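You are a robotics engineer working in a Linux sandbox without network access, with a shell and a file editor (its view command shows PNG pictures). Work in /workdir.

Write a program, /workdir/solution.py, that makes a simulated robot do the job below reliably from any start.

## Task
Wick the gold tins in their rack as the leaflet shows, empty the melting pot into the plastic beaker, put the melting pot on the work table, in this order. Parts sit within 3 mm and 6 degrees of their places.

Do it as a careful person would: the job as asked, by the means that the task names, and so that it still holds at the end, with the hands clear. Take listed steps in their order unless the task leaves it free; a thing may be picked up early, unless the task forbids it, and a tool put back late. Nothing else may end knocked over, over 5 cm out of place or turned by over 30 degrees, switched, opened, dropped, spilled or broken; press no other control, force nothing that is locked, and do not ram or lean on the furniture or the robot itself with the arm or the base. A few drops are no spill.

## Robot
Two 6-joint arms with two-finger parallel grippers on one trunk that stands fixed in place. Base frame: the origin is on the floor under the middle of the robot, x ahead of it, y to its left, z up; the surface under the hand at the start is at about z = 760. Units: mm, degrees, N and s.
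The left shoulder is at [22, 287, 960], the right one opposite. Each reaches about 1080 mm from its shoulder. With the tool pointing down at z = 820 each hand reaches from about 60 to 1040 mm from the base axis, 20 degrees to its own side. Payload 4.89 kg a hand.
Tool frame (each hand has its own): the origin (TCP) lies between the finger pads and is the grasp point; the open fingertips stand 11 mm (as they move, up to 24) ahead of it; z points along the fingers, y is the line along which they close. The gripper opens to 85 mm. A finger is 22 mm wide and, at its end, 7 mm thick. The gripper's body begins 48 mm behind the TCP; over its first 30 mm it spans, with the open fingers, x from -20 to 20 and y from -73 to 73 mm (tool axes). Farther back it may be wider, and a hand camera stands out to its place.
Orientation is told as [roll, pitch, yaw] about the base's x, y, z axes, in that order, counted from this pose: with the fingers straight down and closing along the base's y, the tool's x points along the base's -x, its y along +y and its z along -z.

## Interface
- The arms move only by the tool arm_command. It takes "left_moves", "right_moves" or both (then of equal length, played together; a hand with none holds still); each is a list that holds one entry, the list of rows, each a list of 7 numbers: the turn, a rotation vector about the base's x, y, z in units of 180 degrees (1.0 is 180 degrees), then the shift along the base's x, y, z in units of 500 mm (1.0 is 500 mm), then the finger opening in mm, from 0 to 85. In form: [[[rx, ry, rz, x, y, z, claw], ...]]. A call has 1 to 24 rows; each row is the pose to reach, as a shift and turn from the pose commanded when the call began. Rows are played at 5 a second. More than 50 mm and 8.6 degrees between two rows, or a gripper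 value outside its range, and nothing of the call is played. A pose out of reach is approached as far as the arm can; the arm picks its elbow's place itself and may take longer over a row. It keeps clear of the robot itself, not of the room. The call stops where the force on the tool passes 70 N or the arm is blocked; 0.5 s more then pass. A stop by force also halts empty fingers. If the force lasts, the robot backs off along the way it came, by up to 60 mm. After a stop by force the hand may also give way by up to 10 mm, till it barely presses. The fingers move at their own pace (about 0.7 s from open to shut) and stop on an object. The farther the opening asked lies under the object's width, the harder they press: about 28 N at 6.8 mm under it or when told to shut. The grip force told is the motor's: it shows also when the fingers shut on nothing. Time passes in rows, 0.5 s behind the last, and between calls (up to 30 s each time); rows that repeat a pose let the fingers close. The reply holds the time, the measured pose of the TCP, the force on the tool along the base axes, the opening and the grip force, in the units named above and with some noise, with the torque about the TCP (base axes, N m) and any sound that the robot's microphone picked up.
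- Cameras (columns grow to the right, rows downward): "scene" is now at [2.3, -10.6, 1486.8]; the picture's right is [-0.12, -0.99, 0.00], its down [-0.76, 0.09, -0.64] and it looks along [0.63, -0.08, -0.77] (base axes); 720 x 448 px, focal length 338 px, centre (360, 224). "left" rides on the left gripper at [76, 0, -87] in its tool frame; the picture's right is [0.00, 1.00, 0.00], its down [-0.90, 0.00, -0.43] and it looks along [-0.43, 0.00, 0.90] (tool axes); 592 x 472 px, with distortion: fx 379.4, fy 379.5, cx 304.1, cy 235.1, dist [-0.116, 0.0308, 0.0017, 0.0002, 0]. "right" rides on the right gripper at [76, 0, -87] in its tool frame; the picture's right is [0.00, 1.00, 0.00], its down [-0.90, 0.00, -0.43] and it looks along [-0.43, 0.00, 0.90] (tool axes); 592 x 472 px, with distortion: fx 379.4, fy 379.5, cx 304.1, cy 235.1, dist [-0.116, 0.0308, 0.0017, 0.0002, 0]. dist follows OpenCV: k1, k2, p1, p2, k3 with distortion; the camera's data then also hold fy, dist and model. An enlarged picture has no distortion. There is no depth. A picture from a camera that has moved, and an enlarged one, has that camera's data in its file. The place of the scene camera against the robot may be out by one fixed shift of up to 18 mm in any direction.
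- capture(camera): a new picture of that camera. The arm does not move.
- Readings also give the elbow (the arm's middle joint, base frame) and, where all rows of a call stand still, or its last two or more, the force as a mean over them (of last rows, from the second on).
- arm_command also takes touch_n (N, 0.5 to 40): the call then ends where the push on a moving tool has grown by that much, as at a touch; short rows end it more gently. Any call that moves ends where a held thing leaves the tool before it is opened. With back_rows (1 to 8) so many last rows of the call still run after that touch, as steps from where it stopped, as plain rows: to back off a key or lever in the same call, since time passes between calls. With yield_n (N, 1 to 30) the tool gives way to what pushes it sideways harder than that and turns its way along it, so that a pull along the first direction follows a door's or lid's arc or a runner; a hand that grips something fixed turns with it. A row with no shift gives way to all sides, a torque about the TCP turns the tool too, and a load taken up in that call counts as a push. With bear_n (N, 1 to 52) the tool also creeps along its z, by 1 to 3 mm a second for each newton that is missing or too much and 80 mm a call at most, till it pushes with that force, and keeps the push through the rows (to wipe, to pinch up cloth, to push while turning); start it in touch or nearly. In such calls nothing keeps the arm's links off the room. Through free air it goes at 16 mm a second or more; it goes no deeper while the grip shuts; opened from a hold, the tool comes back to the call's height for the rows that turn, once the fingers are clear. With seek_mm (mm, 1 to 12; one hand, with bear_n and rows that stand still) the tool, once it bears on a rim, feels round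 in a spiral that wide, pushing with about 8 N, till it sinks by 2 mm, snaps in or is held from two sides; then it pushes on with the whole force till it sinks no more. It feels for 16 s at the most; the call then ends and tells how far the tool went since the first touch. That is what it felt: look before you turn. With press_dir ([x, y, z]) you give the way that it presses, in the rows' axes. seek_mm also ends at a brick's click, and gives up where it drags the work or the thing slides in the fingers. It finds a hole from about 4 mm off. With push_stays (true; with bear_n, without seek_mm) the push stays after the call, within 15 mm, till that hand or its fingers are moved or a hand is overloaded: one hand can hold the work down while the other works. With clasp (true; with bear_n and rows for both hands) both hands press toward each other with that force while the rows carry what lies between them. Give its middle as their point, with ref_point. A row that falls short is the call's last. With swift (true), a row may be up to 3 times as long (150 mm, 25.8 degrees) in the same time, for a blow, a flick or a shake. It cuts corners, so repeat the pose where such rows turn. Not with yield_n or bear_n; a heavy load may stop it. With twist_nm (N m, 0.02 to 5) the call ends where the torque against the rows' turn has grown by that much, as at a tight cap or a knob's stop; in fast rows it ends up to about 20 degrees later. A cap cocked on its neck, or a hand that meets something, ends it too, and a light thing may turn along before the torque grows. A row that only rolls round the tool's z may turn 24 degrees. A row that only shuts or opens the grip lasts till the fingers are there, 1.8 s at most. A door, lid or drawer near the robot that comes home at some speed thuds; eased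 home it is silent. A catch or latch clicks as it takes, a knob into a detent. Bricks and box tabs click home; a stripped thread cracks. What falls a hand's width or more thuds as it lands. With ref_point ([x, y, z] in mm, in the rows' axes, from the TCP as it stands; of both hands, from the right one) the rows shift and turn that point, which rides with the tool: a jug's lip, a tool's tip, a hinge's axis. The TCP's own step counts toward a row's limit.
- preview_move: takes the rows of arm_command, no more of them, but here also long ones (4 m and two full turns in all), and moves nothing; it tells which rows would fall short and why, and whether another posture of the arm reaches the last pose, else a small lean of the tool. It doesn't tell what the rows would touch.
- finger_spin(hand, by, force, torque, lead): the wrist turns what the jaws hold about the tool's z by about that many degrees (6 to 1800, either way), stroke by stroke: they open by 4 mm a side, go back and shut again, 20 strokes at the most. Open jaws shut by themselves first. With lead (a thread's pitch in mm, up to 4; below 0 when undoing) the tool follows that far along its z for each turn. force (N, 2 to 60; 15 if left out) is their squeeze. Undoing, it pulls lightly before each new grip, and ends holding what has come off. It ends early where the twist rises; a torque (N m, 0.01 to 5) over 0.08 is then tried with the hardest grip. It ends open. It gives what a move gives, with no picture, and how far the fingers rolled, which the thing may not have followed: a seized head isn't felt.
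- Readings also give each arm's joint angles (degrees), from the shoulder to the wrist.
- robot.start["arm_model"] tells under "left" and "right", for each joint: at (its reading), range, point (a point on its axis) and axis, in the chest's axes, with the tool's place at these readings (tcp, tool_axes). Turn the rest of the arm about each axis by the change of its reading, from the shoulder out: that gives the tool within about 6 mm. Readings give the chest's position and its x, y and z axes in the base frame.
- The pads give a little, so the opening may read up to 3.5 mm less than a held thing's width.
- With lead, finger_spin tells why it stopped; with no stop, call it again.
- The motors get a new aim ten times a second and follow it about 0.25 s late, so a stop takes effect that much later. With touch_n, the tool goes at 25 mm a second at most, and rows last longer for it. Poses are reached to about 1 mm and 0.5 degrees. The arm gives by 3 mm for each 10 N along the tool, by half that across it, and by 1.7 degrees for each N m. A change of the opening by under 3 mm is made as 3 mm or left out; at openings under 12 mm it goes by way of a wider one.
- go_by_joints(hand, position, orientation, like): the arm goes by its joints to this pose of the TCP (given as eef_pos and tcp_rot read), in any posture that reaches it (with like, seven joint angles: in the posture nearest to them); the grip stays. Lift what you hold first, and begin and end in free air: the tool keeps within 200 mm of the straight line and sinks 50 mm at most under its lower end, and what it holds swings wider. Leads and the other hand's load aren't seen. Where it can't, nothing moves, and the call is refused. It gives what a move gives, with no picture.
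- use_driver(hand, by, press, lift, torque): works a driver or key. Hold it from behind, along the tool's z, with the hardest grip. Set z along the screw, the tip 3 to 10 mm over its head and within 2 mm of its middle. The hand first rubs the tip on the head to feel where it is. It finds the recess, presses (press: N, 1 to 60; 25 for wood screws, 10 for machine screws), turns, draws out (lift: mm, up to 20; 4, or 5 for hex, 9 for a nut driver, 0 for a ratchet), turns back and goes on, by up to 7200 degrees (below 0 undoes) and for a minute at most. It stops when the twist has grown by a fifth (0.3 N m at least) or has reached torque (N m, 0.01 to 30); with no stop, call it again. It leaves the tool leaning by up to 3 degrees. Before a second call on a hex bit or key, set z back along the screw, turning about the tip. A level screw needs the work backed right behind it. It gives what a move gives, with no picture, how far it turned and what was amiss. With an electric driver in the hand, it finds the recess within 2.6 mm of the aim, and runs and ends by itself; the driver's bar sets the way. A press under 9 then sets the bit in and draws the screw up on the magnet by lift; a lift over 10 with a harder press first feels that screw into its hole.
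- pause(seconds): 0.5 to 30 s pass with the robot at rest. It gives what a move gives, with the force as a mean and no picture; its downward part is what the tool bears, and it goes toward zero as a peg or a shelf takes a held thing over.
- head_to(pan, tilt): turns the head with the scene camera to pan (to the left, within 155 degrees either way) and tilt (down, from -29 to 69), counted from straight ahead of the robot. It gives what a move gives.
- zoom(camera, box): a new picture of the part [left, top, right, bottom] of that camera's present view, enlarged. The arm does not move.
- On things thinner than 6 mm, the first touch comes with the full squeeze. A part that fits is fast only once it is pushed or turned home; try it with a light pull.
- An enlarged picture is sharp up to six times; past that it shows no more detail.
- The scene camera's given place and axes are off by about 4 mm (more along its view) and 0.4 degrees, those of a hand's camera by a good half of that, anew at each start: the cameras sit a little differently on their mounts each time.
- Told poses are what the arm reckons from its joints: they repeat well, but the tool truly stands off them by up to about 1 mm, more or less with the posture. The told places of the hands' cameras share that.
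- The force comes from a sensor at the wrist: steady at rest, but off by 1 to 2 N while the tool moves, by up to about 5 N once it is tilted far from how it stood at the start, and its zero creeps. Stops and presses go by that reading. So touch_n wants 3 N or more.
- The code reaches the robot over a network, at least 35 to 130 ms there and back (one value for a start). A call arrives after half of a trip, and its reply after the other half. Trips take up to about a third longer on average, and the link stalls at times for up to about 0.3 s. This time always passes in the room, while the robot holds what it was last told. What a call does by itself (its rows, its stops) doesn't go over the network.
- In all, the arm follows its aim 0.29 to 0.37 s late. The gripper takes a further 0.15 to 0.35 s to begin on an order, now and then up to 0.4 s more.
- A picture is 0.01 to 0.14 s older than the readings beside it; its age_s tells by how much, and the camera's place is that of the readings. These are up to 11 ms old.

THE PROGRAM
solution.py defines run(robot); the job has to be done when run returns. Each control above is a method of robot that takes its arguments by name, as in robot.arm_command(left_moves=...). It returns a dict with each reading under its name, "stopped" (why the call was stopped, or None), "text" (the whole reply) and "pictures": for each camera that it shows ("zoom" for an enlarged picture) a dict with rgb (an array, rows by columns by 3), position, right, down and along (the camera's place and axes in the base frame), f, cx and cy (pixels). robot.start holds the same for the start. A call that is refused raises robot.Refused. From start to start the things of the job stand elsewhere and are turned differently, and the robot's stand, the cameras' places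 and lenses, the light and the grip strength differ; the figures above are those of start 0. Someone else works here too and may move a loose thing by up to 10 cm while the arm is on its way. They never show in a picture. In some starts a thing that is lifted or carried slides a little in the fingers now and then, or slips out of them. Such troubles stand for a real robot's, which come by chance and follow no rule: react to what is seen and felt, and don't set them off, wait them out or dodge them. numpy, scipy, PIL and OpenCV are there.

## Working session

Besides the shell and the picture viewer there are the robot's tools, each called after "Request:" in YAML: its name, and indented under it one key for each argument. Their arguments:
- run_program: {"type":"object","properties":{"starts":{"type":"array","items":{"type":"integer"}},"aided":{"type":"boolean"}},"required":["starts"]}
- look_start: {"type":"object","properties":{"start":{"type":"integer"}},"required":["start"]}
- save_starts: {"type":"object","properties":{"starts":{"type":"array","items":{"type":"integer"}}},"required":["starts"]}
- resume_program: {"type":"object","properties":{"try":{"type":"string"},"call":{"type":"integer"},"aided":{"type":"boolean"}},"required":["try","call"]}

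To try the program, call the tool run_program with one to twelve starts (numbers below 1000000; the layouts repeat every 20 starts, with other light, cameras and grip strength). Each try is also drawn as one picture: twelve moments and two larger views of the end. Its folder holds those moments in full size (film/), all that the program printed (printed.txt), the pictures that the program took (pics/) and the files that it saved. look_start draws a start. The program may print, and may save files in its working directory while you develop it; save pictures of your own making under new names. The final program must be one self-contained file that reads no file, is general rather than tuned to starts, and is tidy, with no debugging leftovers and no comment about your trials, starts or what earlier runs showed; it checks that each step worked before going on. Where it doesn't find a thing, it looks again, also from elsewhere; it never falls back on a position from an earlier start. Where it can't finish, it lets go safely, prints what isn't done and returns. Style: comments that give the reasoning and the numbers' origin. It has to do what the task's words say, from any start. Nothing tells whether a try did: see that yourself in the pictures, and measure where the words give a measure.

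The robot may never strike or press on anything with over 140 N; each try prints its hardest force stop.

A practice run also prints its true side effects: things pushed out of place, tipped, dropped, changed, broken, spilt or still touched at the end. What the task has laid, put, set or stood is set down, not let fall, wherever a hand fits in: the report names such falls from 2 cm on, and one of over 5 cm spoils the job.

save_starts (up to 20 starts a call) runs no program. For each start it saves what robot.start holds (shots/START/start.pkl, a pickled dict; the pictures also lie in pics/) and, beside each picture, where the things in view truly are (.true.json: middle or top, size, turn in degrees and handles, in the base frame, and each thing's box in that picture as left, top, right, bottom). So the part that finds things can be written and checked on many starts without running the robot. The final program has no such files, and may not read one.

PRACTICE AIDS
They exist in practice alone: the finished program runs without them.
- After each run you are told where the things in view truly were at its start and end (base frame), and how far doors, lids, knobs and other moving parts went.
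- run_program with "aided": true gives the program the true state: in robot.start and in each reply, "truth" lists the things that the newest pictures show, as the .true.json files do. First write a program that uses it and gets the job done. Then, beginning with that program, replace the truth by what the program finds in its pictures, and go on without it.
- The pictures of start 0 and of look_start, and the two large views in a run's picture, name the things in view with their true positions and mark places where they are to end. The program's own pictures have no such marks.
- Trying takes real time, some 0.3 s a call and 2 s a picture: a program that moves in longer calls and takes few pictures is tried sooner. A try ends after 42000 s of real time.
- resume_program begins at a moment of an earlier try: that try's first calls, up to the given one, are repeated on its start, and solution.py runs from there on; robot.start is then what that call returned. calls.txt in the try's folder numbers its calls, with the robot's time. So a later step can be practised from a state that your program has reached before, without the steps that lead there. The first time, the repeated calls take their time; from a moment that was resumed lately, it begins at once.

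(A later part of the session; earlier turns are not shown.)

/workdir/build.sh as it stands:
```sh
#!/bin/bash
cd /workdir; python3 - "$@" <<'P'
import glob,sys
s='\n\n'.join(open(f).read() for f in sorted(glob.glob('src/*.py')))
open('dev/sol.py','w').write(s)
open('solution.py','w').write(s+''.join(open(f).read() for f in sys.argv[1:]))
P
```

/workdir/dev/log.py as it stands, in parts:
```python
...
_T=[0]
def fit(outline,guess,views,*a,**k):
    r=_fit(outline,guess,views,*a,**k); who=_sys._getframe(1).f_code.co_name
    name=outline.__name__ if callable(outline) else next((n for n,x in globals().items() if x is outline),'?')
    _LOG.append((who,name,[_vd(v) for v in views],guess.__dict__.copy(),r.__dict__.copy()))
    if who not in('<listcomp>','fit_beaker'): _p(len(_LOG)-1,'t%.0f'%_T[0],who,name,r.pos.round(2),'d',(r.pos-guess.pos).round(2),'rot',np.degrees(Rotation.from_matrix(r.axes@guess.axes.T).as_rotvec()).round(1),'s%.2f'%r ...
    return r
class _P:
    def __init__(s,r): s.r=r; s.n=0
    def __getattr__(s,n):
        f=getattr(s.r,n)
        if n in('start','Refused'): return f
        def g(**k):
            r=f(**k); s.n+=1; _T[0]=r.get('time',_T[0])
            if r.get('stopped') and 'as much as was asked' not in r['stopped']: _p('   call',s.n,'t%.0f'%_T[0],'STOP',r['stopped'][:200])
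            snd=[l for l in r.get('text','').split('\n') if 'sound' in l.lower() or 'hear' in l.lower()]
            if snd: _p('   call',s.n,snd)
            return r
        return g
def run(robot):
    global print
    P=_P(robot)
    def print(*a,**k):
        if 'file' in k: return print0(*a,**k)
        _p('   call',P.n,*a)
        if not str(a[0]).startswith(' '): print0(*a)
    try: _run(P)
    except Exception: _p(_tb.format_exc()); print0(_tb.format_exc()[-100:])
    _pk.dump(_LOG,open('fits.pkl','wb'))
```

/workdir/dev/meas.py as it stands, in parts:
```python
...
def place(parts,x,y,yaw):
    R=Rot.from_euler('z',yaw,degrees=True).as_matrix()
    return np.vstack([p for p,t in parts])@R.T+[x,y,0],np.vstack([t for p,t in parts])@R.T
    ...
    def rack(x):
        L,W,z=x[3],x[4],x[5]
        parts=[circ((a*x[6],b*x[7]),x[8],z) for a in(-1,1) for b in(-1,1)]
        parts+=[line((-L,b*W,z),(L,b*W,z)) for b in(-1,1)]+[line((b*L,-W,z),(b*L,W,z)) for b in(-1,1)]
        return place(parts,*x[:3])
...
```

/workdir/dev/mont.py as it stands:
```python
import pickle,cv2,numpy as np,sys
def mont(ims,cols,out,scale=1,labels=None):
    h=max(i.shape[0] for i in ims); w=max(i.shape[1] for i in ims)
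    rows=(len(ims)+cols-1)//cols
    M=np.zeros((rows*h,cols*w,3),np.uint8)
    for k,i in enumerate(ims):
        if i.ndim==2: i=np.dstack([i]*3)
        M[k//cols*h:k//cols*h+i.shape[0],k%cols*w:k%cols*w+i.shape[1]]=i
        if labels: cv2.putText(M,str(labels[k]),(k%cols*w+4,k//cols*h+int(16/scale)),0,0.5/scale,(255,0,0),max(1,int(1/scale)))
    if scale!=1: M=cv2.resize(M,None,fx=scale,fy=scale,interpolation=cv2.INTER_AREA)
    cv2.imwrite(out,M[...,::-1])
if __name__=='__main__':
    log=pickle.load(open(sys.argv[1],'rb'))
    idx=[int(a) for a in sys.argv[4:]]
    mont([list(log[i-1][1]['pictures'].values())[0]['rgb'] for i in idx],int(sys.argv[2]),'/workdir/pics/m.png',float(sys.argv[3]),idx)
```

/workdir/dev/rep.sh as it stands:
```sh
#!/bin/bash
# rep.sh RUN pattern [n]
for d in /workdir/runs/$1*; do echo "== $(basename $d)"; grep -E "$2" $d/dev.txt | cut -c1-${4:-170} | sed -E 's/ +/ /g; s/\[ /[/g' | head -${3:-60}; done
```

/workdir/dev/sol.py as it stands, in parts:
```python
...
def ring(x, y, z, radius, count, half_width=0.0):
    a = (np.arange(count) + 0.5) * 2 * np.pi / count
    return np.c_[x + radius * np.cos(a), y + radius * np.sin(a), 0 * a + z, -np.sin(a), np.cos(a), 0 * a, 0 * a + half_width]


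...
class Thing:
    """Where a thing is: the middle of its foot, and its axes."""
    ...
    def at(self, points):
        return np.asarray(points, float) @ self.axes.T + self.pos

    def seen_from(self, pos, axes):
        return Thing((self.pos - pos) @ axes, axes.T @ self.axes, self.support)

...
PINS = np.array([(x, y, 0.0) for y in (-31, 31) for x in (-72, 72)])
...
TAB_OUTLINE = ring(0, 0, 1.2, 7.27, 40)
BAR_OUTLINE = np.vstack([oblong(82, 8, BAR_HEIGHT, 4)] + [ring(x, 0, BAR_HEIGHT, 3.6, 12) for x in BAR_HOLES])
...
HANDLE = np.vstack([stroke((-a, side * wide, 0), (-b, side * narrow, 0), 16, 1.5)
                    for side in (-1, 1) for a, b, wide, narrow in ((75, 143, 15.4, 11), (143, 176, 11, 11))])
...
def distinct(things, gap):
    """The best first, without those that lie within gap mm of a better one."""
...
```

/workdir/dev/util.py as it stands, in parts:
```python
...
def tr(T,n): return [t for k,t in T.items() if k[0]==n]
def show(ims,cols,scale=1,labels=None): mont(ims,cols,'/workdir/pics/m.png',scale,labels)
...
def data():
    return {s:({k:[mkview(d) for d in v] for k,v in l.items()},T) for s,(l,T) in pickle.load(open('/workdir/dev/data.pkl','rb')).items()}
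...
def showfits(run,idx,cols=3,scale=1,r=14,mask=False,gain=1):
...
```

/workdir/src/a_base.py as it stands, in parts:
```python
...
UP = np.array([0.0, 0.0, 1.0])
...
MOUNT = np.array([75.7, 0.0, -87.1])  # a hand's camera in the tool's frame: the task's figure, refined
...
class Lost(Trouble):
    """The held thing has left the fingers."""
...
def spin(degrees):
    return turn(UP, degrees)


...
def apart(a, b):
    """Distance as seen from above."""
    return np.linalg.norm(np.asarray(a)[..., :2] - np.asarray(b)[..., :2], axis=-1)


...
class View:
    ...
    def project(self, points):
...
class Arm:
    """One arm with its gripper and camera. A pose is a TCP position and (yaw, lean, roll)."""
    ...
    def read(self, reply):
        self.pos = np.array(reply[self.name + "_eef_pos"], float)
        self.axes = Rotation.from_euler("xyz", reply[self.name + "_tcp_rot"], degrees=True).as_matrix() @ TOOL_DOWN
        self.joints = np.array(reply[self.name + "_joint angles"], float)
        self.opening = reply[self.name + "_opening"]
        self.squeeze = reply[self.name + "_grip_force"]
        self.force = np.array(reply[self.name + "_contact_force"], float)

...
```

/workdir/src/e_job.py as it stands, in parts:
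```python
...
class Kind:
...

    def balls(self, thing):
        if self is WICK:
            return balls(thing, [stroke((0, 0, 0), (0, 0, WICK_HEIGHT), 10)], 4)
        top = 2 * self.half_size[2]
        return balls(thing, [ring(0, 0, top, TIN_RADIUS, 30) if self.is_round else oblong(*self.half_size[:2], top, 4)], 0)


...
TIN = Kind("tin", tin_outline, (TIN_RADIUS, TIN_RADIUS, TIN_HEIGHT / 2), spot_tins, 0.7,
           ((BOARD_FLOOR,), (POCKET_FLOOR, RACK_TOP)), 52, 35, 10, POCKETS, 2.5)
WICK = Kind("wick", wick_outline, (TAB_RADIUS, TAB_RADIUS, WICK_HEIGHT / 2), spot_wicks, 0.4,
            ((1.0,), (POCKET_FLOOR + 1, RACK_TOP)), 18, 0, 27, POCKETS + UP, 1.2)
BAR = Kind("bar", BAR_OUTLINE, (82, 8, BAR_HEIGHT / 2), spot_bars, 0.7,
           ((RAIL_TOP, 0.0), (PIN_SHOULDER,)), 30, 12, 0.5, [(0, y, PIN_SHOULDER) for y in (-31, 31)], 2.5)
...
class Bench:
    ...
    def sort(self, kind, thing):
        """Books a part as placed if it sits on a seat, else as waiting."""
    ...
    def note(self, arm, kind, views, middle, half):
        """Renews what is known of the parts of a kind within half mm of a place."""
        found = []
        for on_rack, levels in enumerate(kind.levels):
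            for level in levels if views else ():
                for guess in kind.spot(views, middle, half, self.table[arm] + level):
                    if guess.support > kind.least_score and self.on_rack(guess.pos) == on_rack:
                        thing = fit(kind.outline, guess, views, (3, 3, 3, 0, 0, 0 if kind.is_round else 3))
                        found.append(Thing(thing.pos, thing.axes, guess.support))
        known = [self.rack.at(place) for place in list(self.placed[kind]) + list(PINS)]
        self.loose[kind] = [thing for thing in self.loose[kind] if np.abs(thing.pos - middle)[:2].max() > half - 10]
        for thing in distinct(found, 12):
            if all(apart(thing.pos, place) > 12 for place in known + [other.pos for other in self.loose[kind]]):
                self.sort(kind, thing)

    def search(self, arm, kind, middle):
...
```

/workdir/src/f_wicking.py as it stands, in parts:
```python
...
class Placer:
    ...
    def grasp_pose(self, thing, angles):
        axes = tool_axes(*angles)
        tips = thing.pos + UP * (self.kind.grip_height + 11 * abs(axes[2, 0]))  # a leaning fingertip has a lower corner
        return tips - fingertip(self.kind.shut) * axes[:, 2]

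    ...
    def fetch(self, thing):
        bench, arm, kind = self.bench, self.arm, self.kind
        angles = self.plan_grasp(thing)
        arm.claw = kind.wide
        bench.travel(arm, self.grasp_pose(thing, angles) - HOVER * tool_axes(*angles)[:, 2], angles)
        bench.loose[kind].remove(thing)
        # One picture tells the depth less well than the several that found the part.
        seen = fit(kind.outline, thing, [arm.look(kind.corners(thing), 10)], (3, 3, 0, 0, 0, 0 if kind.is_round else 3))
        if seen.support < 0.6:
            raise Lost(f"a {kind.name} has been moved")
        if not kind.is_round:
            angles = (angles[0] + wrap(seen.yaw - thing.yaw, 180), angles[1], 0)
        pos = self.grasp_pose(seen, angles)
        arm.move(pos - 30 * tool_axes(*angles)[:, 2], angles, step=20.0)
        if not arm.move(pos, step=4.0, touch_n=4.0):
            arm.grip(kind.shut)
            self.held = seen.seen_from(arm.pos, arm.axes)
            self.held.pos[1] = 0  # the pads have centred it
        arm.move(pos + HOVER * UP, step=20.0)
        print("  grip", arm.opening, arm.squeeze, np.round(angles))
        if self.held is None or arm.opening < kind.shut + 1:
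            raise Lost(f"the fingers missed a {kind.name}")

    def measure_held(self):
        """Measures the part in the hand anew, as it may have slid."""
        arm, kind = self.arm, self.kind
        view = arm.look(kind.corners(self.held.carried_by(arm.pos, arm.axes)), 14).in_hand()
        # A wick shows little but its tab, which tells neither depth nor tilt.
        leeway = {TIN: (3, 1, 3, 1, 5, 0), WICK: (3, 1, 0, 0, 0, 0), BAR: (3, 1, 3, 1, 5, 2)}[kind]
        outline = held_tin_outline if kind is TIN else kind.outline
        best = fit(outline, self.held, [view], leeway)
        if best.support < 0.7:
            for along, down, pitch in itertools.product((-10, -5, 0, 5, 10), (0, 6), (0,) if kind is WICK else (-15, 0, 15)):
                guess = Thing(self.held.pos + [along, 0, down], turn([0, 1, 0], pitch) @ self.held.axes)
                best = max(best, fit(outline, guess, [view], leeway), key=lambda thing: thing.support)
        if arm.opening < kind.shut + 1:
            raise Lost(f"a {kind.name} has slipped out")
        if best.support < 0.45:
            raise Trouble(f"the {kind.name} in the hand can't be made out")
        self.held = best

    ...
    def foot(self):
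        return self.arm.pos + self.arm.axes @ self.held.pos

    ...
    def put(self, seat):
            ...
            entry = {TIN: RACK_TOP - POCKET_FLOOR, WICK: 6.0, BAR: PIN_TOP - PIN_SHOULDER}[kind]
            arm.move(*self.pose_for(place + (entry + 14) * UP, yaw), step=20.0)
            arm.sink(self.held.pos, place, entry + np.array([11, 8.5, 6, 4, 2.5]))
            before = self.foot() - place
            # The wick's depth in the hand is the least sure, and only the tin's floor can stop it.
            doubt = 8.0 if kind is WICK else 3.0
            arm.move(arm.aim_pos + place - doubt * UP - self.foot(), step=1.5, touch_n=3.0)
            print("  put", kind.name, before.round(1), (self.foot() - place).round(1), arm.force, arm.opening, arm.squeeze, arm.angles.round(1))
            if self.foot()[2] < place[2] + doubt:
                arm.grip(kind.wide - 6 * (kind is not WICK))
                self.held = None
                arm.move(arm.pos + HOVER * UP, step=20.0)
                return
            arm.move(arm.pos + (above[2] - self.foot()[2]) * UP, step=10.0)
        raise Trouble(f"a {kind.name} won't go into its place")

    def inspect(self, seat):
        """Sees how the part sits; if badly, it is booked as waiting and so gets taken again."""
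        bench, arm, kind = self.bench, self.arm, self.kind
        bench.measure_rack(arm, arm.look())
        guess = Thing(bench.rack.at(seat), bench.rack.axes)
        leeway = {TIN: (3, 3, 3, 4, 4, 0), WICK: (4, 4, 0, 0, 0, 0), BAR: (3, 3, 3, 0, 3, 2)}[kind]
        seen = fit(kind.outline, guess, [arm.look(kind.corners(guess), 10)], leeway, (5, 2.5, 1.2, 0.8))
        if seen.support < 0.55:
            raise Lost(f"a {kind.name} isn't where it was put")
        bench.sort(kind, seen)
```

```bash
cd /workdir && python3 - <<'P'
import re
def sub(f,a,b):
    s=open(f).read(); assert s.count(a)==1,(f,a,s.count(a)); open(f,'w').write(s.replace(a,b))
sub('src/e_job.py','''    def balls(self, thing):
        if self is WICK:''','''    def measure(self, guess, views):
        """Fits a part to several pictures: upright, or leaning if that fits clearly better."""
        about_z = 0 if self.is_round else 3
        upright = fit(self.outline, guess, views, (3, 3, 3, 0, 0, about_z))
        middle, fits = self.half_size[2] * UP, [upright]
        for way in range(0, 360, 60) if upright.support < 0.7 else ():
            axes = turn(spin(way)[:, 0], 10) @ guess.axes
            fits.append(fit(self.outline, Thing(guess.at(middle) - axes @ middle, axes), views, (4, 4, 3, 8, 8, about_z), (5, 2.5, 1.2, 0.8)))
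        return max(fits, key=lambda thing: thing.support + 0.12 * (thing is upright))

    def balls(self, thing):
        if self is WICK:''')
sub('src/e_job.py','''                        thing = fit(kind.outline, guess, views, (3, 3, 3, 0, 0, 0 if kind.is_round else 3))
                        found.append(Thing(thing.pos, thing.axes, guess.support))
        known = [self.rack.at(place) for place in list(self.placed[kind]) + list(PINS)]
        self.loose[kind] = [thing for thing in self.loose[kind] if np.abs(thing.pos - middle)[:2].max() > half - 10]
        for thing in distinct(found, 12):
            if all(apart(thing.pos, place) > 12 for place in known + [other.pos for other in self.loose[kind]]):
                self.sort(kind, thing)
''','''                        if all(apart(guess.pos, place) > 12 for place in known):
                            found.append(kind.measure(guess, views))
        for thing in distinct(found, 12):
            if thing.support > 0.5 and all(apart(thing.pos, other.pos) > 12 for other in self.loose[kind]):
                self.sort(kind, thing)
''')
sub('src/e_job.py','''        found = []
        for on_rack, levels''','''        self.loose[kind] = [thing for thing in self.loose[kind] if np.abs(thing.pos - middle)[:2].max() > half - 10]
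        known, found = [self.rack.at(place) for place in list(self.placed[kind]) + list(PINS)], []  # pins look like wicks
        for on_rack, levels''')
sub('src/f_wicking.py','''        tips = thing.pos + UP * (self.kind.grip_height + 11 * abs(axes[2, 0]))  # a leaning fingertip has a lower corner
''','''        tips = thing.at(self.kind.grip_height * UP) + 11 * abs(axes[2, 0]) * UP  # a leaning fingertip has a lower corner
''')
sub('src/f_wicking.py','''        if seen.support < 0.6:
            raise Lost(f"a {kind.name} has been moved")''','''        if seen.support < 0.45:
            raise Lost(f"a {kind.name} has been moved")''')
sub('src/f_wicking.py','''            self.held = seen.seen_from(arm.pos, arm.axes)
            self.held.pos[1] = 0  # the pads have centred it
''','''            self.held = seen.seen_from(arm.pos, arm.axes)
            # The pads have centred the part and turned it into their plane.
            self.held.pos[1] = 0
            self.held.axes = turn([1, 0, 0], -np.degrees(np.arcsin(self.held.axes[1, 2]))) @ self.held.axes
''')
sub('src/f_wicking.py','''        outline = held_tin_outline if kind is TIN else kind.outline
        best = fit(outline, self.held, [view], leeway)
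        if best.support < 0.7:
            for along, down, pitch in itertools.product((-10, -5, 0, 5, 10), (0, 6), (0,) if kind is WICK else (-15, 0, 15)):
                guess = Thing(self.held.pos + [along, 0, down], turn([0, 1, 0], pitch) @ self.held.axes)
                best = max(best, fit(outline, guess, [view], leeway), key=lambda thing: thing.support)
''','''        outline = {TIN: held_tin_outline, WICK: TAB_OUTLINE, BAR: BAR_OUTLINE}[kind]
        best = fit(outline, self.held, [view], leeway)
        if best.support < 0.7:
            slips = [(0, 0)] if kind is WICK else itertools.product((0, 6), (-15, 0, 15))
            fits = [fit(outline, Thing(self.held.pos + [along, 0, down], turn([0, 1, 0], pitch) @ self.held.axes), [view], leeway)
                    for (down, pitch), along in itertools.product(slips, (-9, -6, -3, 0, 3, 6, 9))]
            best = max([best] + fits, key=lambda thing: thing.support + 0.15 * (thing is best))
''')
sub('src/f_wicking.py','''            if self.foot()[2] < place[2] + doubt:
                arm.grip''','''            high = self.foot()[2] - place[2]
            if kind is WICK and high < doubt:
                # The touch has told how far along the camera's line of sight the tab is.
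                sight = self.held.pos - MOUNT
                self.held.pos -= sight * high / (arm.axes @ sight)[2]
            if abs(high) < 1.5 if kind is WICK else high < doubt:
                arm.grip''')
sub('src/f_wicking.py','''        if seen.support < 0.55:
            raise Lost(f"a {kind.name} isn't''','''        if seen.support < 0.6:
            raise Lost(f"a {kind.name} isn't''')
sub('dev/log.py','''class _P:''','''_MOVES=[]; _follow=Arm.follow
def _f(s,poses,**k):
    try: return _follow(s,poses,**k)
    finally: _MOVES.append((_sys._getframe(2).f_code.co_name,s.name,_T[0],np.array(poses[-1][0]),np.array(poses[-1][1]),s.pos,s.axes,s.joints,s.force,s.opening,s.squeeze,k))
Arm.follow=_f
class _P:''')
sub('dev/log.py','''    _pk.dump(_LOG,open('fits.pkl','wb'))''','''    _pk.dump(_LOG,open('fits.pkl','wb')); _pk.dump(_MOVES,open('moves.pkl','wb'))''')
sub('dev/log.py',"if who not in('<listcomp>','fit_beaker'):","if who not in('<listcomp>','fit_beaker') and not(who=='measure' and a[0][3]):")
P
python3 - <<'P'
import numpy as np
from scipy.spatial.transform import Rotation
# check sign of straightening
def turn(a,d): return Rotation.from_rotvec(np.radians(d)*np.array(a,float)).as_matrix()
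A=turn([1,0,0],10)@np.diag([-1,1,-1.]); print(A[:,2]); print((turn([1,0,0],-np.degrees(np.arcsin(A[1,2])))@A)[:,2])
P
./build.sh dev/log.py; du -sh runs; df -h /workdir | tail -1
```

```text
[ 0.          0.17364818 -0.98480775]
[ 0.0000000e+00 -5.1689684e-18 -1.0000000e+00]
1.1G	runs
/dev/vda        252G  2.8G   79G   4% /
```

Request:
run_program:
  starts: [2]

```text
start 2: the program ran to its end; ended at 657 s after 363 calls; force stops 0; side effects: none; picture: runs/020_start2/film.png
truly, at the start (base frame, mm): wicking rack middle [457.0, -124.0, 790.0], turned -77.0 degrees; gold tealight tin middle [482.0, 117.0, 773.0], turned -7.0 degrees; gold tealight tin middle [484.0, 30.0, 773.0], turned -35.0 degrees; gold tealight tin middle [403.0, 113.0, 773.0], turned -93.0 degrees; gold tealight tin middle [400.0, 41.0, 773.0], turned -93.0 degrees; tabbed wick middle [360.0, -401.0, 780.0], turned -155.0 degrees; tabbed wick middle [361.0, -346.0, 780.0], turned 150.0 degrees; tabbed wick middle [541.0, -310.0, 780.0], turned 57.0 degrees; tabbed wick middle [541.0, -419.0, 780.0], turned -138.0 degrees; wick bar middle [455.0, -335.0, 779.0], turned -90.0 degrees; wick bar middle [505.0, -335.0, 779.0], turned -90.0 degrees; melting pot middle [793.0, 225.0, 864.0], turned -103.0 degrees; plastic beaker middle [602.0, 47.0, 805.0], turned -24.0 degrees; work table top [765.0, -423.0, 760.0], turned -90.0 degrees; tin board middle [437.0, 75.0, 764.0], turned -93.0 degrees; wick board middle [450.0, -335.0, 767.0], turned -90.0 degrees
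truly, at the end (base frame, mm): wicking rack middle [457.0, -124.0, 790.0], turned -77.0 degrees; gold tealight tin middle [420.0, -101.0, 781.0], turned -8.0 degrees; gold tealight tin middle [433.0, -162.0, 781.0], turned 10.0 degrees; gold tealight tin middle [479.0, -87.0, 781.0], turned -93.0 degrees; gold tealight tin middle [493.0, -148.0, 781.0], turned -106.0 degrees; wick bar middle [486.0, -116.0, 800.0], turned -76.0 degrees; wick bar middle [427.0, -131.0, 800.0], turned -77.0 degrees; melting pot middle [567.0, -247.0, 792.0], turned -90.0 degrees; plastic beaker middle [602.0, 47.0, 805.0], turned -24.0 degrees; work table top [765.0, -423.0, 760.0], turned -90.0 degrees; wick board middle [450.0, -335.0, 767.0], turned -90.0 degrees; paper tissue middle [681.0, -114.0, 767.0], its own corners [[685.0, -64.0, 766.0], [681.0, -64.0, 766.0], [681.0, -64.0, 767.0], [685.0, -65.0, 767.0]], 29% lying open; paper tissue middle [674.0, -102.0, 765.0], its own corners [[688.0, -54.0, 762.0], [684.0, -54.0, 762.0], [684.0, -54.0, 763.0], [688.0, -55.0, 764.0]], 28% lying open; paper tissue middle [673.0, -87.0, 762.0], its own corners [[695.0, -42.0, 760.0], [691.0, -41.0, 761.0], [690.0, -41.0, 761.0], [694.0, -43.0, 762.0]], 29% lying open; fringed coaster middle [718.0, -334.0, 762.0], turned -90.0 degrees; wicked tealight tin middle [767.0, -181.0, 770.0], turned 4.0 degrees
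truly, parts that move: power strip switch turns from -12 (shut) to 12 (open) degrees: 12 at the start, 12 to 12 on the way, 12 at the end; heat dial turns from 0 (shut) to 180 (open) degrees: 0 at the start, 0 to 0 on the way, 0 at the end
esn't stand flat on the table")
<run_path>.Trouble: the melting pot doesn't stand flat on the table
```

View /workdir/runs/020_start2/film.png

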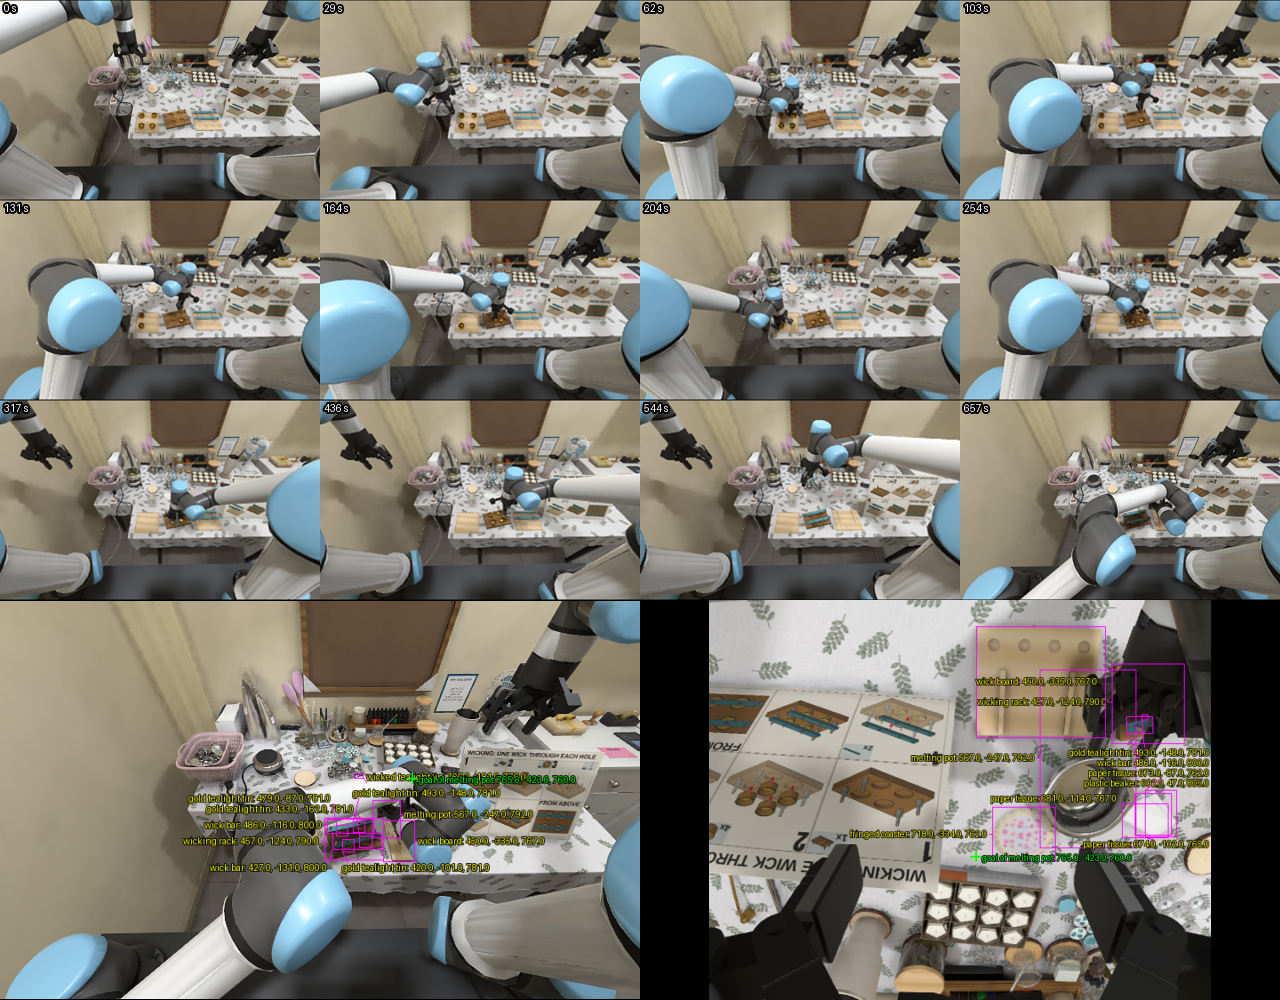

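```bash
cd /workdir && dev/rep.sh 020 "call|inspect|Trouble|held TAB|held BAR|POT|fetch (wick|BAR)|set_down" 200 140
```

```text
== 020_start2
4 t36 find_pot POT_OUTLINE [843.04 213.63 893.29] d [0.85 0.88 0.96] rot [0. 0. 0.8] s0.65
 call 27 grip 37.4 8.0 [30 0 0]
 call 37 put tin [0.4 -0.5 10.5] [0.1 -0. 0.1] [-0.9 0.3 1.6] 37.4 7.7 [75. -0.5 0.4]
18 t87 inspect tin_outline [433.74 -161.69 772.23] d [-0.1 -0.65 -0.04] rot [-0.8 0.2 0. ] s0.81
 call 47 grip 36.7 5.8 [75 0 0]
 call 57 put tin [-1. -0.2 9.9] [0.3 -0.5 -0.3] [-0.6 -0.2 1.4] 36.7 5.2 [60. -0.3 0.2]
23 t119 inspect tin_outline [494.68 -145.69 769.65] d [0.57 1.34 -2.51] rot [2.7 0.3 -0. ] s0.72
 call 67 grip 36.7 8.1 [60 0 0]
 call 77 put tin [0.1 -0.3 10.3] [-0.6 -0.1 0.1] [-0.2 -0.3 1.9] 36.7 7.9 [60. -0.6 0.2]
28 t148 inspect tin_outline [493.71 -147.44 771.53] d [-0.42 -0.18 -0.37] rot [-0.1 -0.2 -0. ] s0.70
 call 87 grip 37.4 7.3 [60 0 0]
 call 97 put tin [-0.1 -0.4 10.9] [0.2 0.4 3.3] [-0.1 1.1 1. ] 37.4 6.9 [60. -0.7 0.2]
 call 108 put tin [-0.4 1. 10.1] [0.4 0. 1.5] [0.1 0.3 1.2] 37.4 7.1 [60. -10.3 -0.4]
35 t196 inspect tin_outline [420.1 -100.78 772. ] d [0.55 0.27 -0.1 ] rot [-0.2 0.3 -0. ] s0.77
 call 118 grip 37.4 8.8 [60 0 0]
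 call 128 put tin [0.3 -0.2 10.3] [-0.1 0.2 5.3] [0. 0.9 1.3] 37.4 10.6 [60. -0.1 0.3]
 call 139 put tin [-0.4 -0.4 11.1] [0.2 -0.1 5.9] [-0.8 0.9 0.8] 37.4 10.0 [60. -4.6 -0.4]
 call 150 put tin [0.7 -0.1 9.7] [-0.3 -0. 0.3] [-0.8 0.6 0.8] 37.4 10.6 [60. -7.9 -0.6]
44 t258 inspect tin_outline [479.51 -87.23 771.78] d [-0.41 -0.26 -0.29] rot [-0.4 0.2 0. ] s0.72
57 t293 fetch wick_outline [541.88 -310.11 758.92] d [0.19 -0.02 0. ] rot [0. 0. 0.] s0.74
 call 175 grip 2.3 32.0 [0 0 0]
59 t306 measure_held TAB_OUTLINE [0.28 0.11 51.49] d [0.28 0.11 0. ] rot [0. 0. 0.] s1.00
 call 185 put wick [-0.2 0.2 8.5] [0.2 -0.7 0.2] [0.2 0.9 0.2] 2.3 32.2 [0. -0.2 -0. ]
61 t321 inspect wick_outline [420.47 -101.7 771.99] d [0.66 -0.9 0. ] rot [0. 0. 0.] s0.96
62 t325 fetch wick_outline [361.01 -346.29 758.24] d [-0.12 -0.06 0. ] rot [0. 0. 0.] s0.66
 call 195 grip 2.3 32.9 [0 0 0]
64 t338 measure_held TAB_OUTLINE [-0.13 -0.03 50.36] d [-0.6 -0.03 0. ] rot [0. 0. 0.] s0.78
 call 205 put wick [0.2 0.4 8.4] [0.1 0.5 -0.4] [0.3 0.2 0.1] 2.3 32.4 [0. -0.2 -0. ]
66 t354 inspect wick_outline [480.53 -86.08 771.96] d [0.26 0.48 0. ] rot [0. 0. 0.] s0.93
67 t357 fetch wick_outline [360.12 -401.59 757.71] d [-0.05 0.13 0. ] rot [0. 0. 0.] s0.63
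 call 215 grip 2.3 32.2 [0 0 0]
69 t370 measure_held TAB_OUTLINE [-0.15 -0.08 51.39] d [-0.61 -0.08 0. ] rot [0. 0. 0.] s0.92
 call 225 put wick [-0.3 0.2 8.9] [-0.1 0.4 -1.1] [0.6 -0.1 -0.5] 2.3 32.6 [0. -0.2 0. ]
71 t387 inspect wick_outline [494.16 -147.28 771.71] d [-0.12 -0.31 0. ] rot [0. 0. 0.] s0.94
72 t393 fetch wick_outline [541.38 -420.97 757.68] d [-0.18 -0.59 0. ] rot [0. 0. 0.] s0.84
 call 235 grip 2.3 32.3 [-90 -24 0]
74 t406 measure_held TAB_OUTLINE [12.84 0.04 52.04] d [-0.62 0.04 0. ] rot [0. 0. 0.] s0.93
 call 245 put wick [-0.4 -0.7 8.1] [-0.2 0. -0.1] [0.5 -0.5 -0.4] 2.3 32.7 [-90. -24. -0.]
76 t421 inspect wick_outline [433.8 -159.84 772.01] d [-0.17 1.32 0. ] rot [0. 0. 0.] s0.63
77 t424 fetch wick_outline [433.92 -159.33 772.01] d [0.12 0.51 0. ] rot [0. 0. 0.] s0.69
 call 255 grip 2.3 32.8 [-90 0 0]
79 t436 measure_held TAB_OUTLINE [0.49 0.07 51.49] d [0.23 0.07 0. ] rot [0. 0. 0.] s0.77
 call 265 put wick [-0. 0.3 9.2] [0.2 0.4 -0.1] [0.3 0.1 0.2] 2.3 32.9 [-90. -0.1 0. ]
81 t451 inspect wick_outline [433.71 -161.06 771.99] d [-0.26 0.32 0. ] rot [0. 0. 0.] s0.85
82 t454 fetch BAR_OUTLINE [455.39 -335.32 773.49] d [0.11 -0.05 0. ] rot [0. 0. -0.1] s0.90
 call 275 grip 16.0 18.6 [-90. 0. 0.]
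84 t467 measure_held BAR_OUTLINE [0.12 0.04 23.49] d [-0.11 0.04 -1.23] rot [0. -0.3 -0.2] s0.99
 call 285 put bar [-0.5 0.3 26.9] [0.2 0.3 1. ] [0.4 0.2 0.2] 16.0 18.7 [-76.5 0.2 0. ]
86 t484 inspect BAR_OUTLINE [486.49 -116.32 795.54] d [-0.71 0.28 0.62] rot [-0. 1.6 0.3] s0.95
87 t487 fetch BAR_OUTLINE [505.41 -335.28 773.44] d [0.12 0.24 0. ] rot [0. 0. -0.] s0.89
 call 295 grip 16.0 18.5 [-90. 0. 0.]
89 t500 measure_held BAR_OUTLINE [0.33 -0. 22.88] d [0.06 -0. -1.88] rot [0. -0.5 0.2] s0.91
 call 305 put bar [0.6 -0.8 27. ] [0.4 0. 1.1] [0.7 0. 0. ] 16.0 18.7 [-76.8 0.4 0. ]
91 t518 inspect BAR_OUTLINE [426.76 -131.01 795.82] d [0.03 -0.29 0.87] rot [-0. 1.2 0.1] s0.95
 call 314 spots [(array([613., -233.]), 84), (array([628., -229.]), 78), (array([604., -221.]), 76), (array([610., -248.]), 75)]
100 t560 take POT_OUTLINE [839.64 213.5 896.3 ] d [-3.4 -0.13 3.01] rot [0. 0. -0.4] s0.65
 call 329 pot grip 33.1 38.3 [0.45397566 0.10825965 -0.04071949]
101 t574 measure_held POT_RIM [46.43 -0.27 96.29] d [-2.44 -0.46 -2.93] rot [-0.5 0.4 0. ] s0.50
102 t574 measure_held POT_RIM [43.69 -0.13 97.83] d [1.05 -0.32 -4.57] rot [-0.8 -2.8 0. ] s0.50
103 t574 measure_held POT_RIM [33.52 1.54 108.89] d [-2.87 1.37 3.31] rot [0.5 1.7 -0. ] s0.36
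104 t574 measure_held POT_RIM [54.63 -1.09 94.91] d [-0.47 -1.3 -1.13] rot [0.6 0.3 -0. ] s0.28
 call 332 pot held [46.4 -0.3 96.3] [180.4 62.6 -0.1] 0.5 33.1
 call 332 pour plan (np.float64(32.68292995005974), 91.69306379216039, np.int64(-10), 1)
105 t580 measure_held POT_RIM [47.07 -0.2 95.23] d [0.64 0.08 -1.06] rot [-1.2 -0.1 0. ] s0.59
106 t580 measure_held POT_RIM [39.05 0.89 104.55] d [-1.16 1.15 5.04] rot [1. 3.7 -0. ] s0.39
107 t580 measure_held POT_RIM [33.61 -1.08 102.72] d [-0.39 -0.84 -0.01] rot [-0.9 -2.7 0. ] s0.43
108 t580 measure_held POT_RIM [52.44 -0.22 87.72] d [-0.21 0.07 -5.35] rot [-1.9 0. 0. ] s0.49
 call 335 pot held [47.1 -0.2 95.2] [181.5 62.7 -0.7] 0.5875 33.1
111 t625 measure_held POT_RIM [47.12 0.11 94.66] d [0.05 0.31 -0.58] rot [-0.6 -0.3 0. ] s0.61
112 t625 measure_held POT_RIM [39.63 0.25 102.89] d [-1.23 0.36 4.44] rot [-0.4 3.7 0. ] s0.44
113 t625 measure_held POT_RIM [32.58 -0.07 105.25] d [-2.06 -0.04 3.59] rot [-0.4 -1.8 0. ] s0.41
114 t625 measure_held POT_RIM [51.68 -1.76 92.56] d [-1.61 -1.48 0.54] rot [-0.6 4. 0. ] s0.49
 call 352 pot held [47.1 0.1 94.7] [182. 62.9 -0.9] 0.60625 33.1
 call 353 set plan 8.136035139288644 0 [610.44926283 -248.30648633 760.32551692] 74.906982421875
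115 t640 measure_held POT_RIM [45.93 0.4 95.83] d [-1.19 0.29 1.17] rot [-1. -0.7 0. ] s0.54
116 t640 measure_held POT_RIM [37.59 0.06 103.59] d [-3.3 -0.17 5.75] rot [1.6 1.2 -0. ] s0.41
117 t640 measure_held POT_RIM [35.67 1.39 101.12] d [1.02 1.05 0.09] rot [0.6 -0.7 -0. ] s0.44
118 t640 measure_held POT_RIM [51.54 -0.97 95.9 ] d [-1.82 -0.97 4.43] rot [-2.1 2.5 -0. ] s0.38
 call 356 pot held [45.9 0.4 95.8] [182.9 63.6 -1.4] 0.54375 33.1
 call 360 lower 0 stopped in row 10 (left hand): the force on the tool changed by as much as was asked; the commanded pose now lies on t
119 t657 set_down POT_OUTLINE [612.99 -250.31 814.7 ] d [2.54 -2.01 -5.62] rot [2.9 -2.8 -1.5] s0.52
Traceback (most recent call last):
 File "solution.py", line 1482, in set_down
 raise Trouble("the melting pot doesn't stand flat on the table")
<run_path>.Trouble: the melting pot doesn't stand flat on the table
```

```bash
cd /workdir; ls runs/020_start2/pics | tail -14; cd dev && python3 -c "
from util import *
showfits('020_start2',[100,101,111,119,23,76,86,84,110],cols=3,scale=0.8,mask=False,r=10)
"
```

```text
381_zoom.json
381_zoom.png
383_zoom.json
383_zoom.png
392_left.json
392_left.png
393_right.json
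393_right.png
397_left.json
397_left.png
402_left.json
402_left.png
409_left.json
409_left.png
```

View /workdir/pics/m.png

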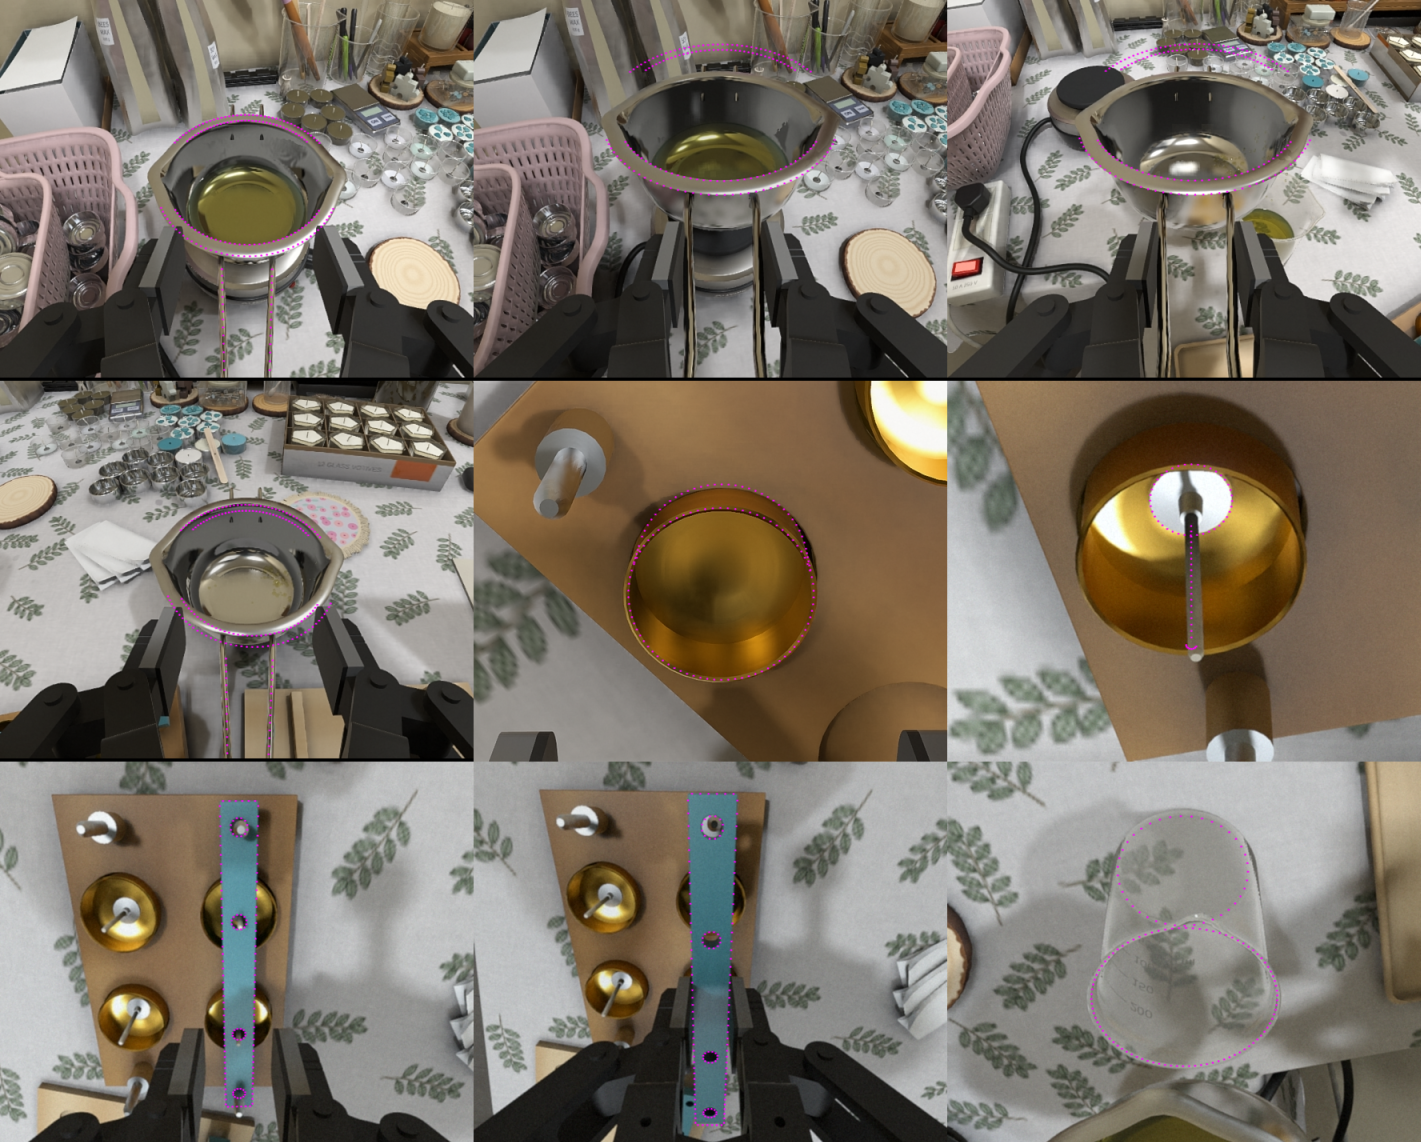

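```bash
cd /workdir/dev && python3 -c "
from util import *
F=fits('020_start2')
ims=[]
for i,c,yaw in ((100,(837.8,214.7,896.5),-13),(119,(613,-247,824.5),0)):
    v=F[i][2][0]; th=Thing(c,spin(yaw))
    S=3.2; u=v.project(th.pos)
    M=np.array([[S,0,450-u[0]*S],[0,S,330-u[1]*S]])
    im=cv2.warpAffine(v.rgb,M,(900,800),flags=cv2.INTER_CUBIC)
    for o,col in ((ring(0,0,0,60.5,70),(255,0,255)),(ring(0,0,0,68.5,70),(255,0,0)),(ring(0,0,-4.5,68.5,70),(0,255,0)),(ring(0,0,-4.5,60.5,70),(0,255,255)),(HANDLE+[0,0,-5,0,0,0,0],(255,255,0))):
        for p in v.project(th.at(o[:,:3])): cv2.circle(im,tuple((M@np.r_[p,1]).round().astype(int).tolist()),1,col,-1)
    ims.append(im)
show(ims,2)
"
```

```text
(no output)
```

View /workdir/pics/m.png

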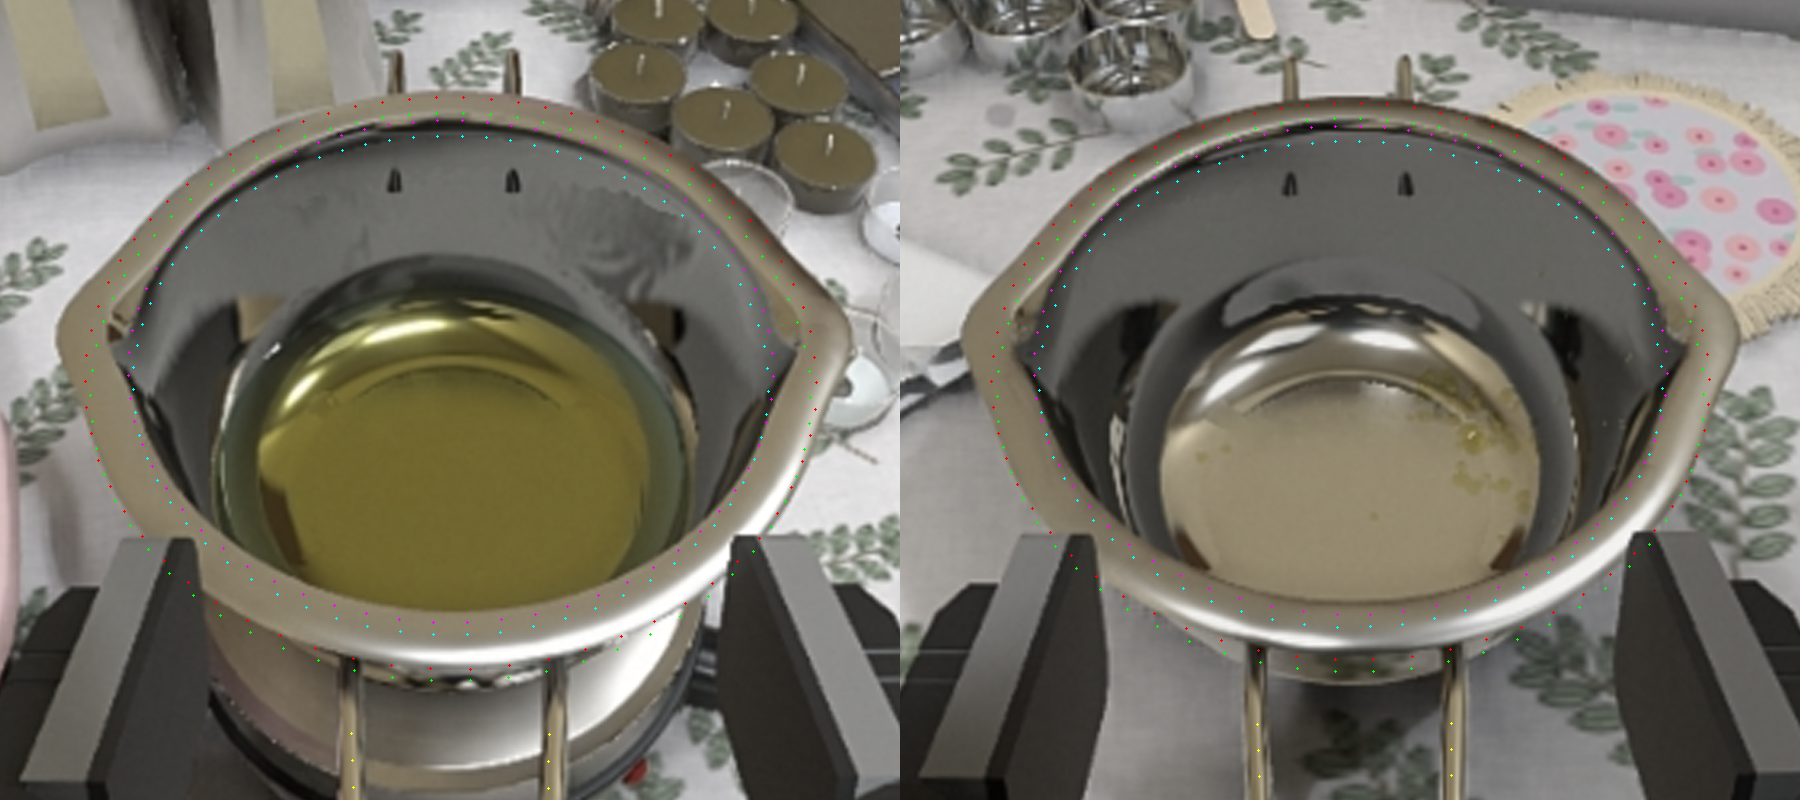

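```bash
cd /workdir/dev && sed -n 1,25p t5.py; python3 -c "
from util import *
D=data(); l,T=D[22]; print({k:len(v) for k,v in l.items()}); print(tr(T,'melting pot'))
"
```

```text
from util import *
D=data(); ims=[]; R=[]
def near(th,tt,h): 
    c=min((np.array(t['centre']) for t in tt),key=lambda c:apart(c,th.pos)); return th.pos-c+[0,0,h/2]
W=[];TT=[]
for s,(l,T) in D.items():
    for v,t in zip(l['wick'],tr(T,'tabbed wick')):
        c=np.array(t['centre'])-[0,0,20]
        w=fit(wick_outline,Thing(c+[1,-1,1]),[v],(3,3,3,0,0,0)); W.append([*(w.pos-c),w.support])
    c=tr(T,'wicking rack')[0]['centre']; out=[s]
    for k in('rackR','rackL'):
        r=spot_rack(l[k],c,40,760)[0]; r=fit(RACK_OUTLINE,r,l[k],(5,5,2,0,0,5),(5,2.5,1.2,.8))
        out+=[near(r,tr(T,'wicking rack'),61),round(r.yaw,2),round(r.support,2)]
        rows,res=resid(l[k][0],r,RACK_OUTLINE); R.append([np.nanmedian(res[:-112]),np.nanmedian(res[-112:])])
    c=np.mean([b['centre'] for b in tr(T,'wick bar')],0)
    for b in spot_bars(l['board'],c,60,775)[:2]:
        b=fit(BAR_OUTLINE,b,l['board'],(4,4,3,0,0,4)); out+=[near(b,tr(T,'wick bar'),8),round(b.support,2)]
    print(*out)
    c=np.mean([b['centre'] for b in tr(T,'gold tealight tin')],0)
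    for b in spot_tins(l['tins'],c,120,764)[:4]:
        b=fit(tin_outline,b,l['tins'],(4,4,3,0,0,0)); TT.append([*near(b,tr(T,'gold tealight tin'),19),b.support])
    if len(ims)<10: ims+=[crop(v,over(v,b,tin_outline,r=6),b.pos+[0,0,10],30,300) for v in l['tins'][:2]]
print(np.mean(W,0),np.std(W,0),np.min(W,0)); print(np.mean(TT,0),np.std(TT,0),np.min(TT,0)); print(np.mean(R,0))
show(ims,5)
{'scene': 1, 'leaf': 3, 'board': 4, 'wick': 4, 'rackR': 1, 'tins': 3, 'rackL': 1, 'back': 4, 'beaker': 3, 'free': 2}
[{'name': 'melting pot', 'centre': [793.0, 225.0, 864.0], 'size': [124.0, 289.0, 65.0], 'yaw': -103.0, 'tilt': 0, 'foot_top_z': [832.0, 897.0], 'handles': [[710.0, 244.0, 891.0]]}]
```

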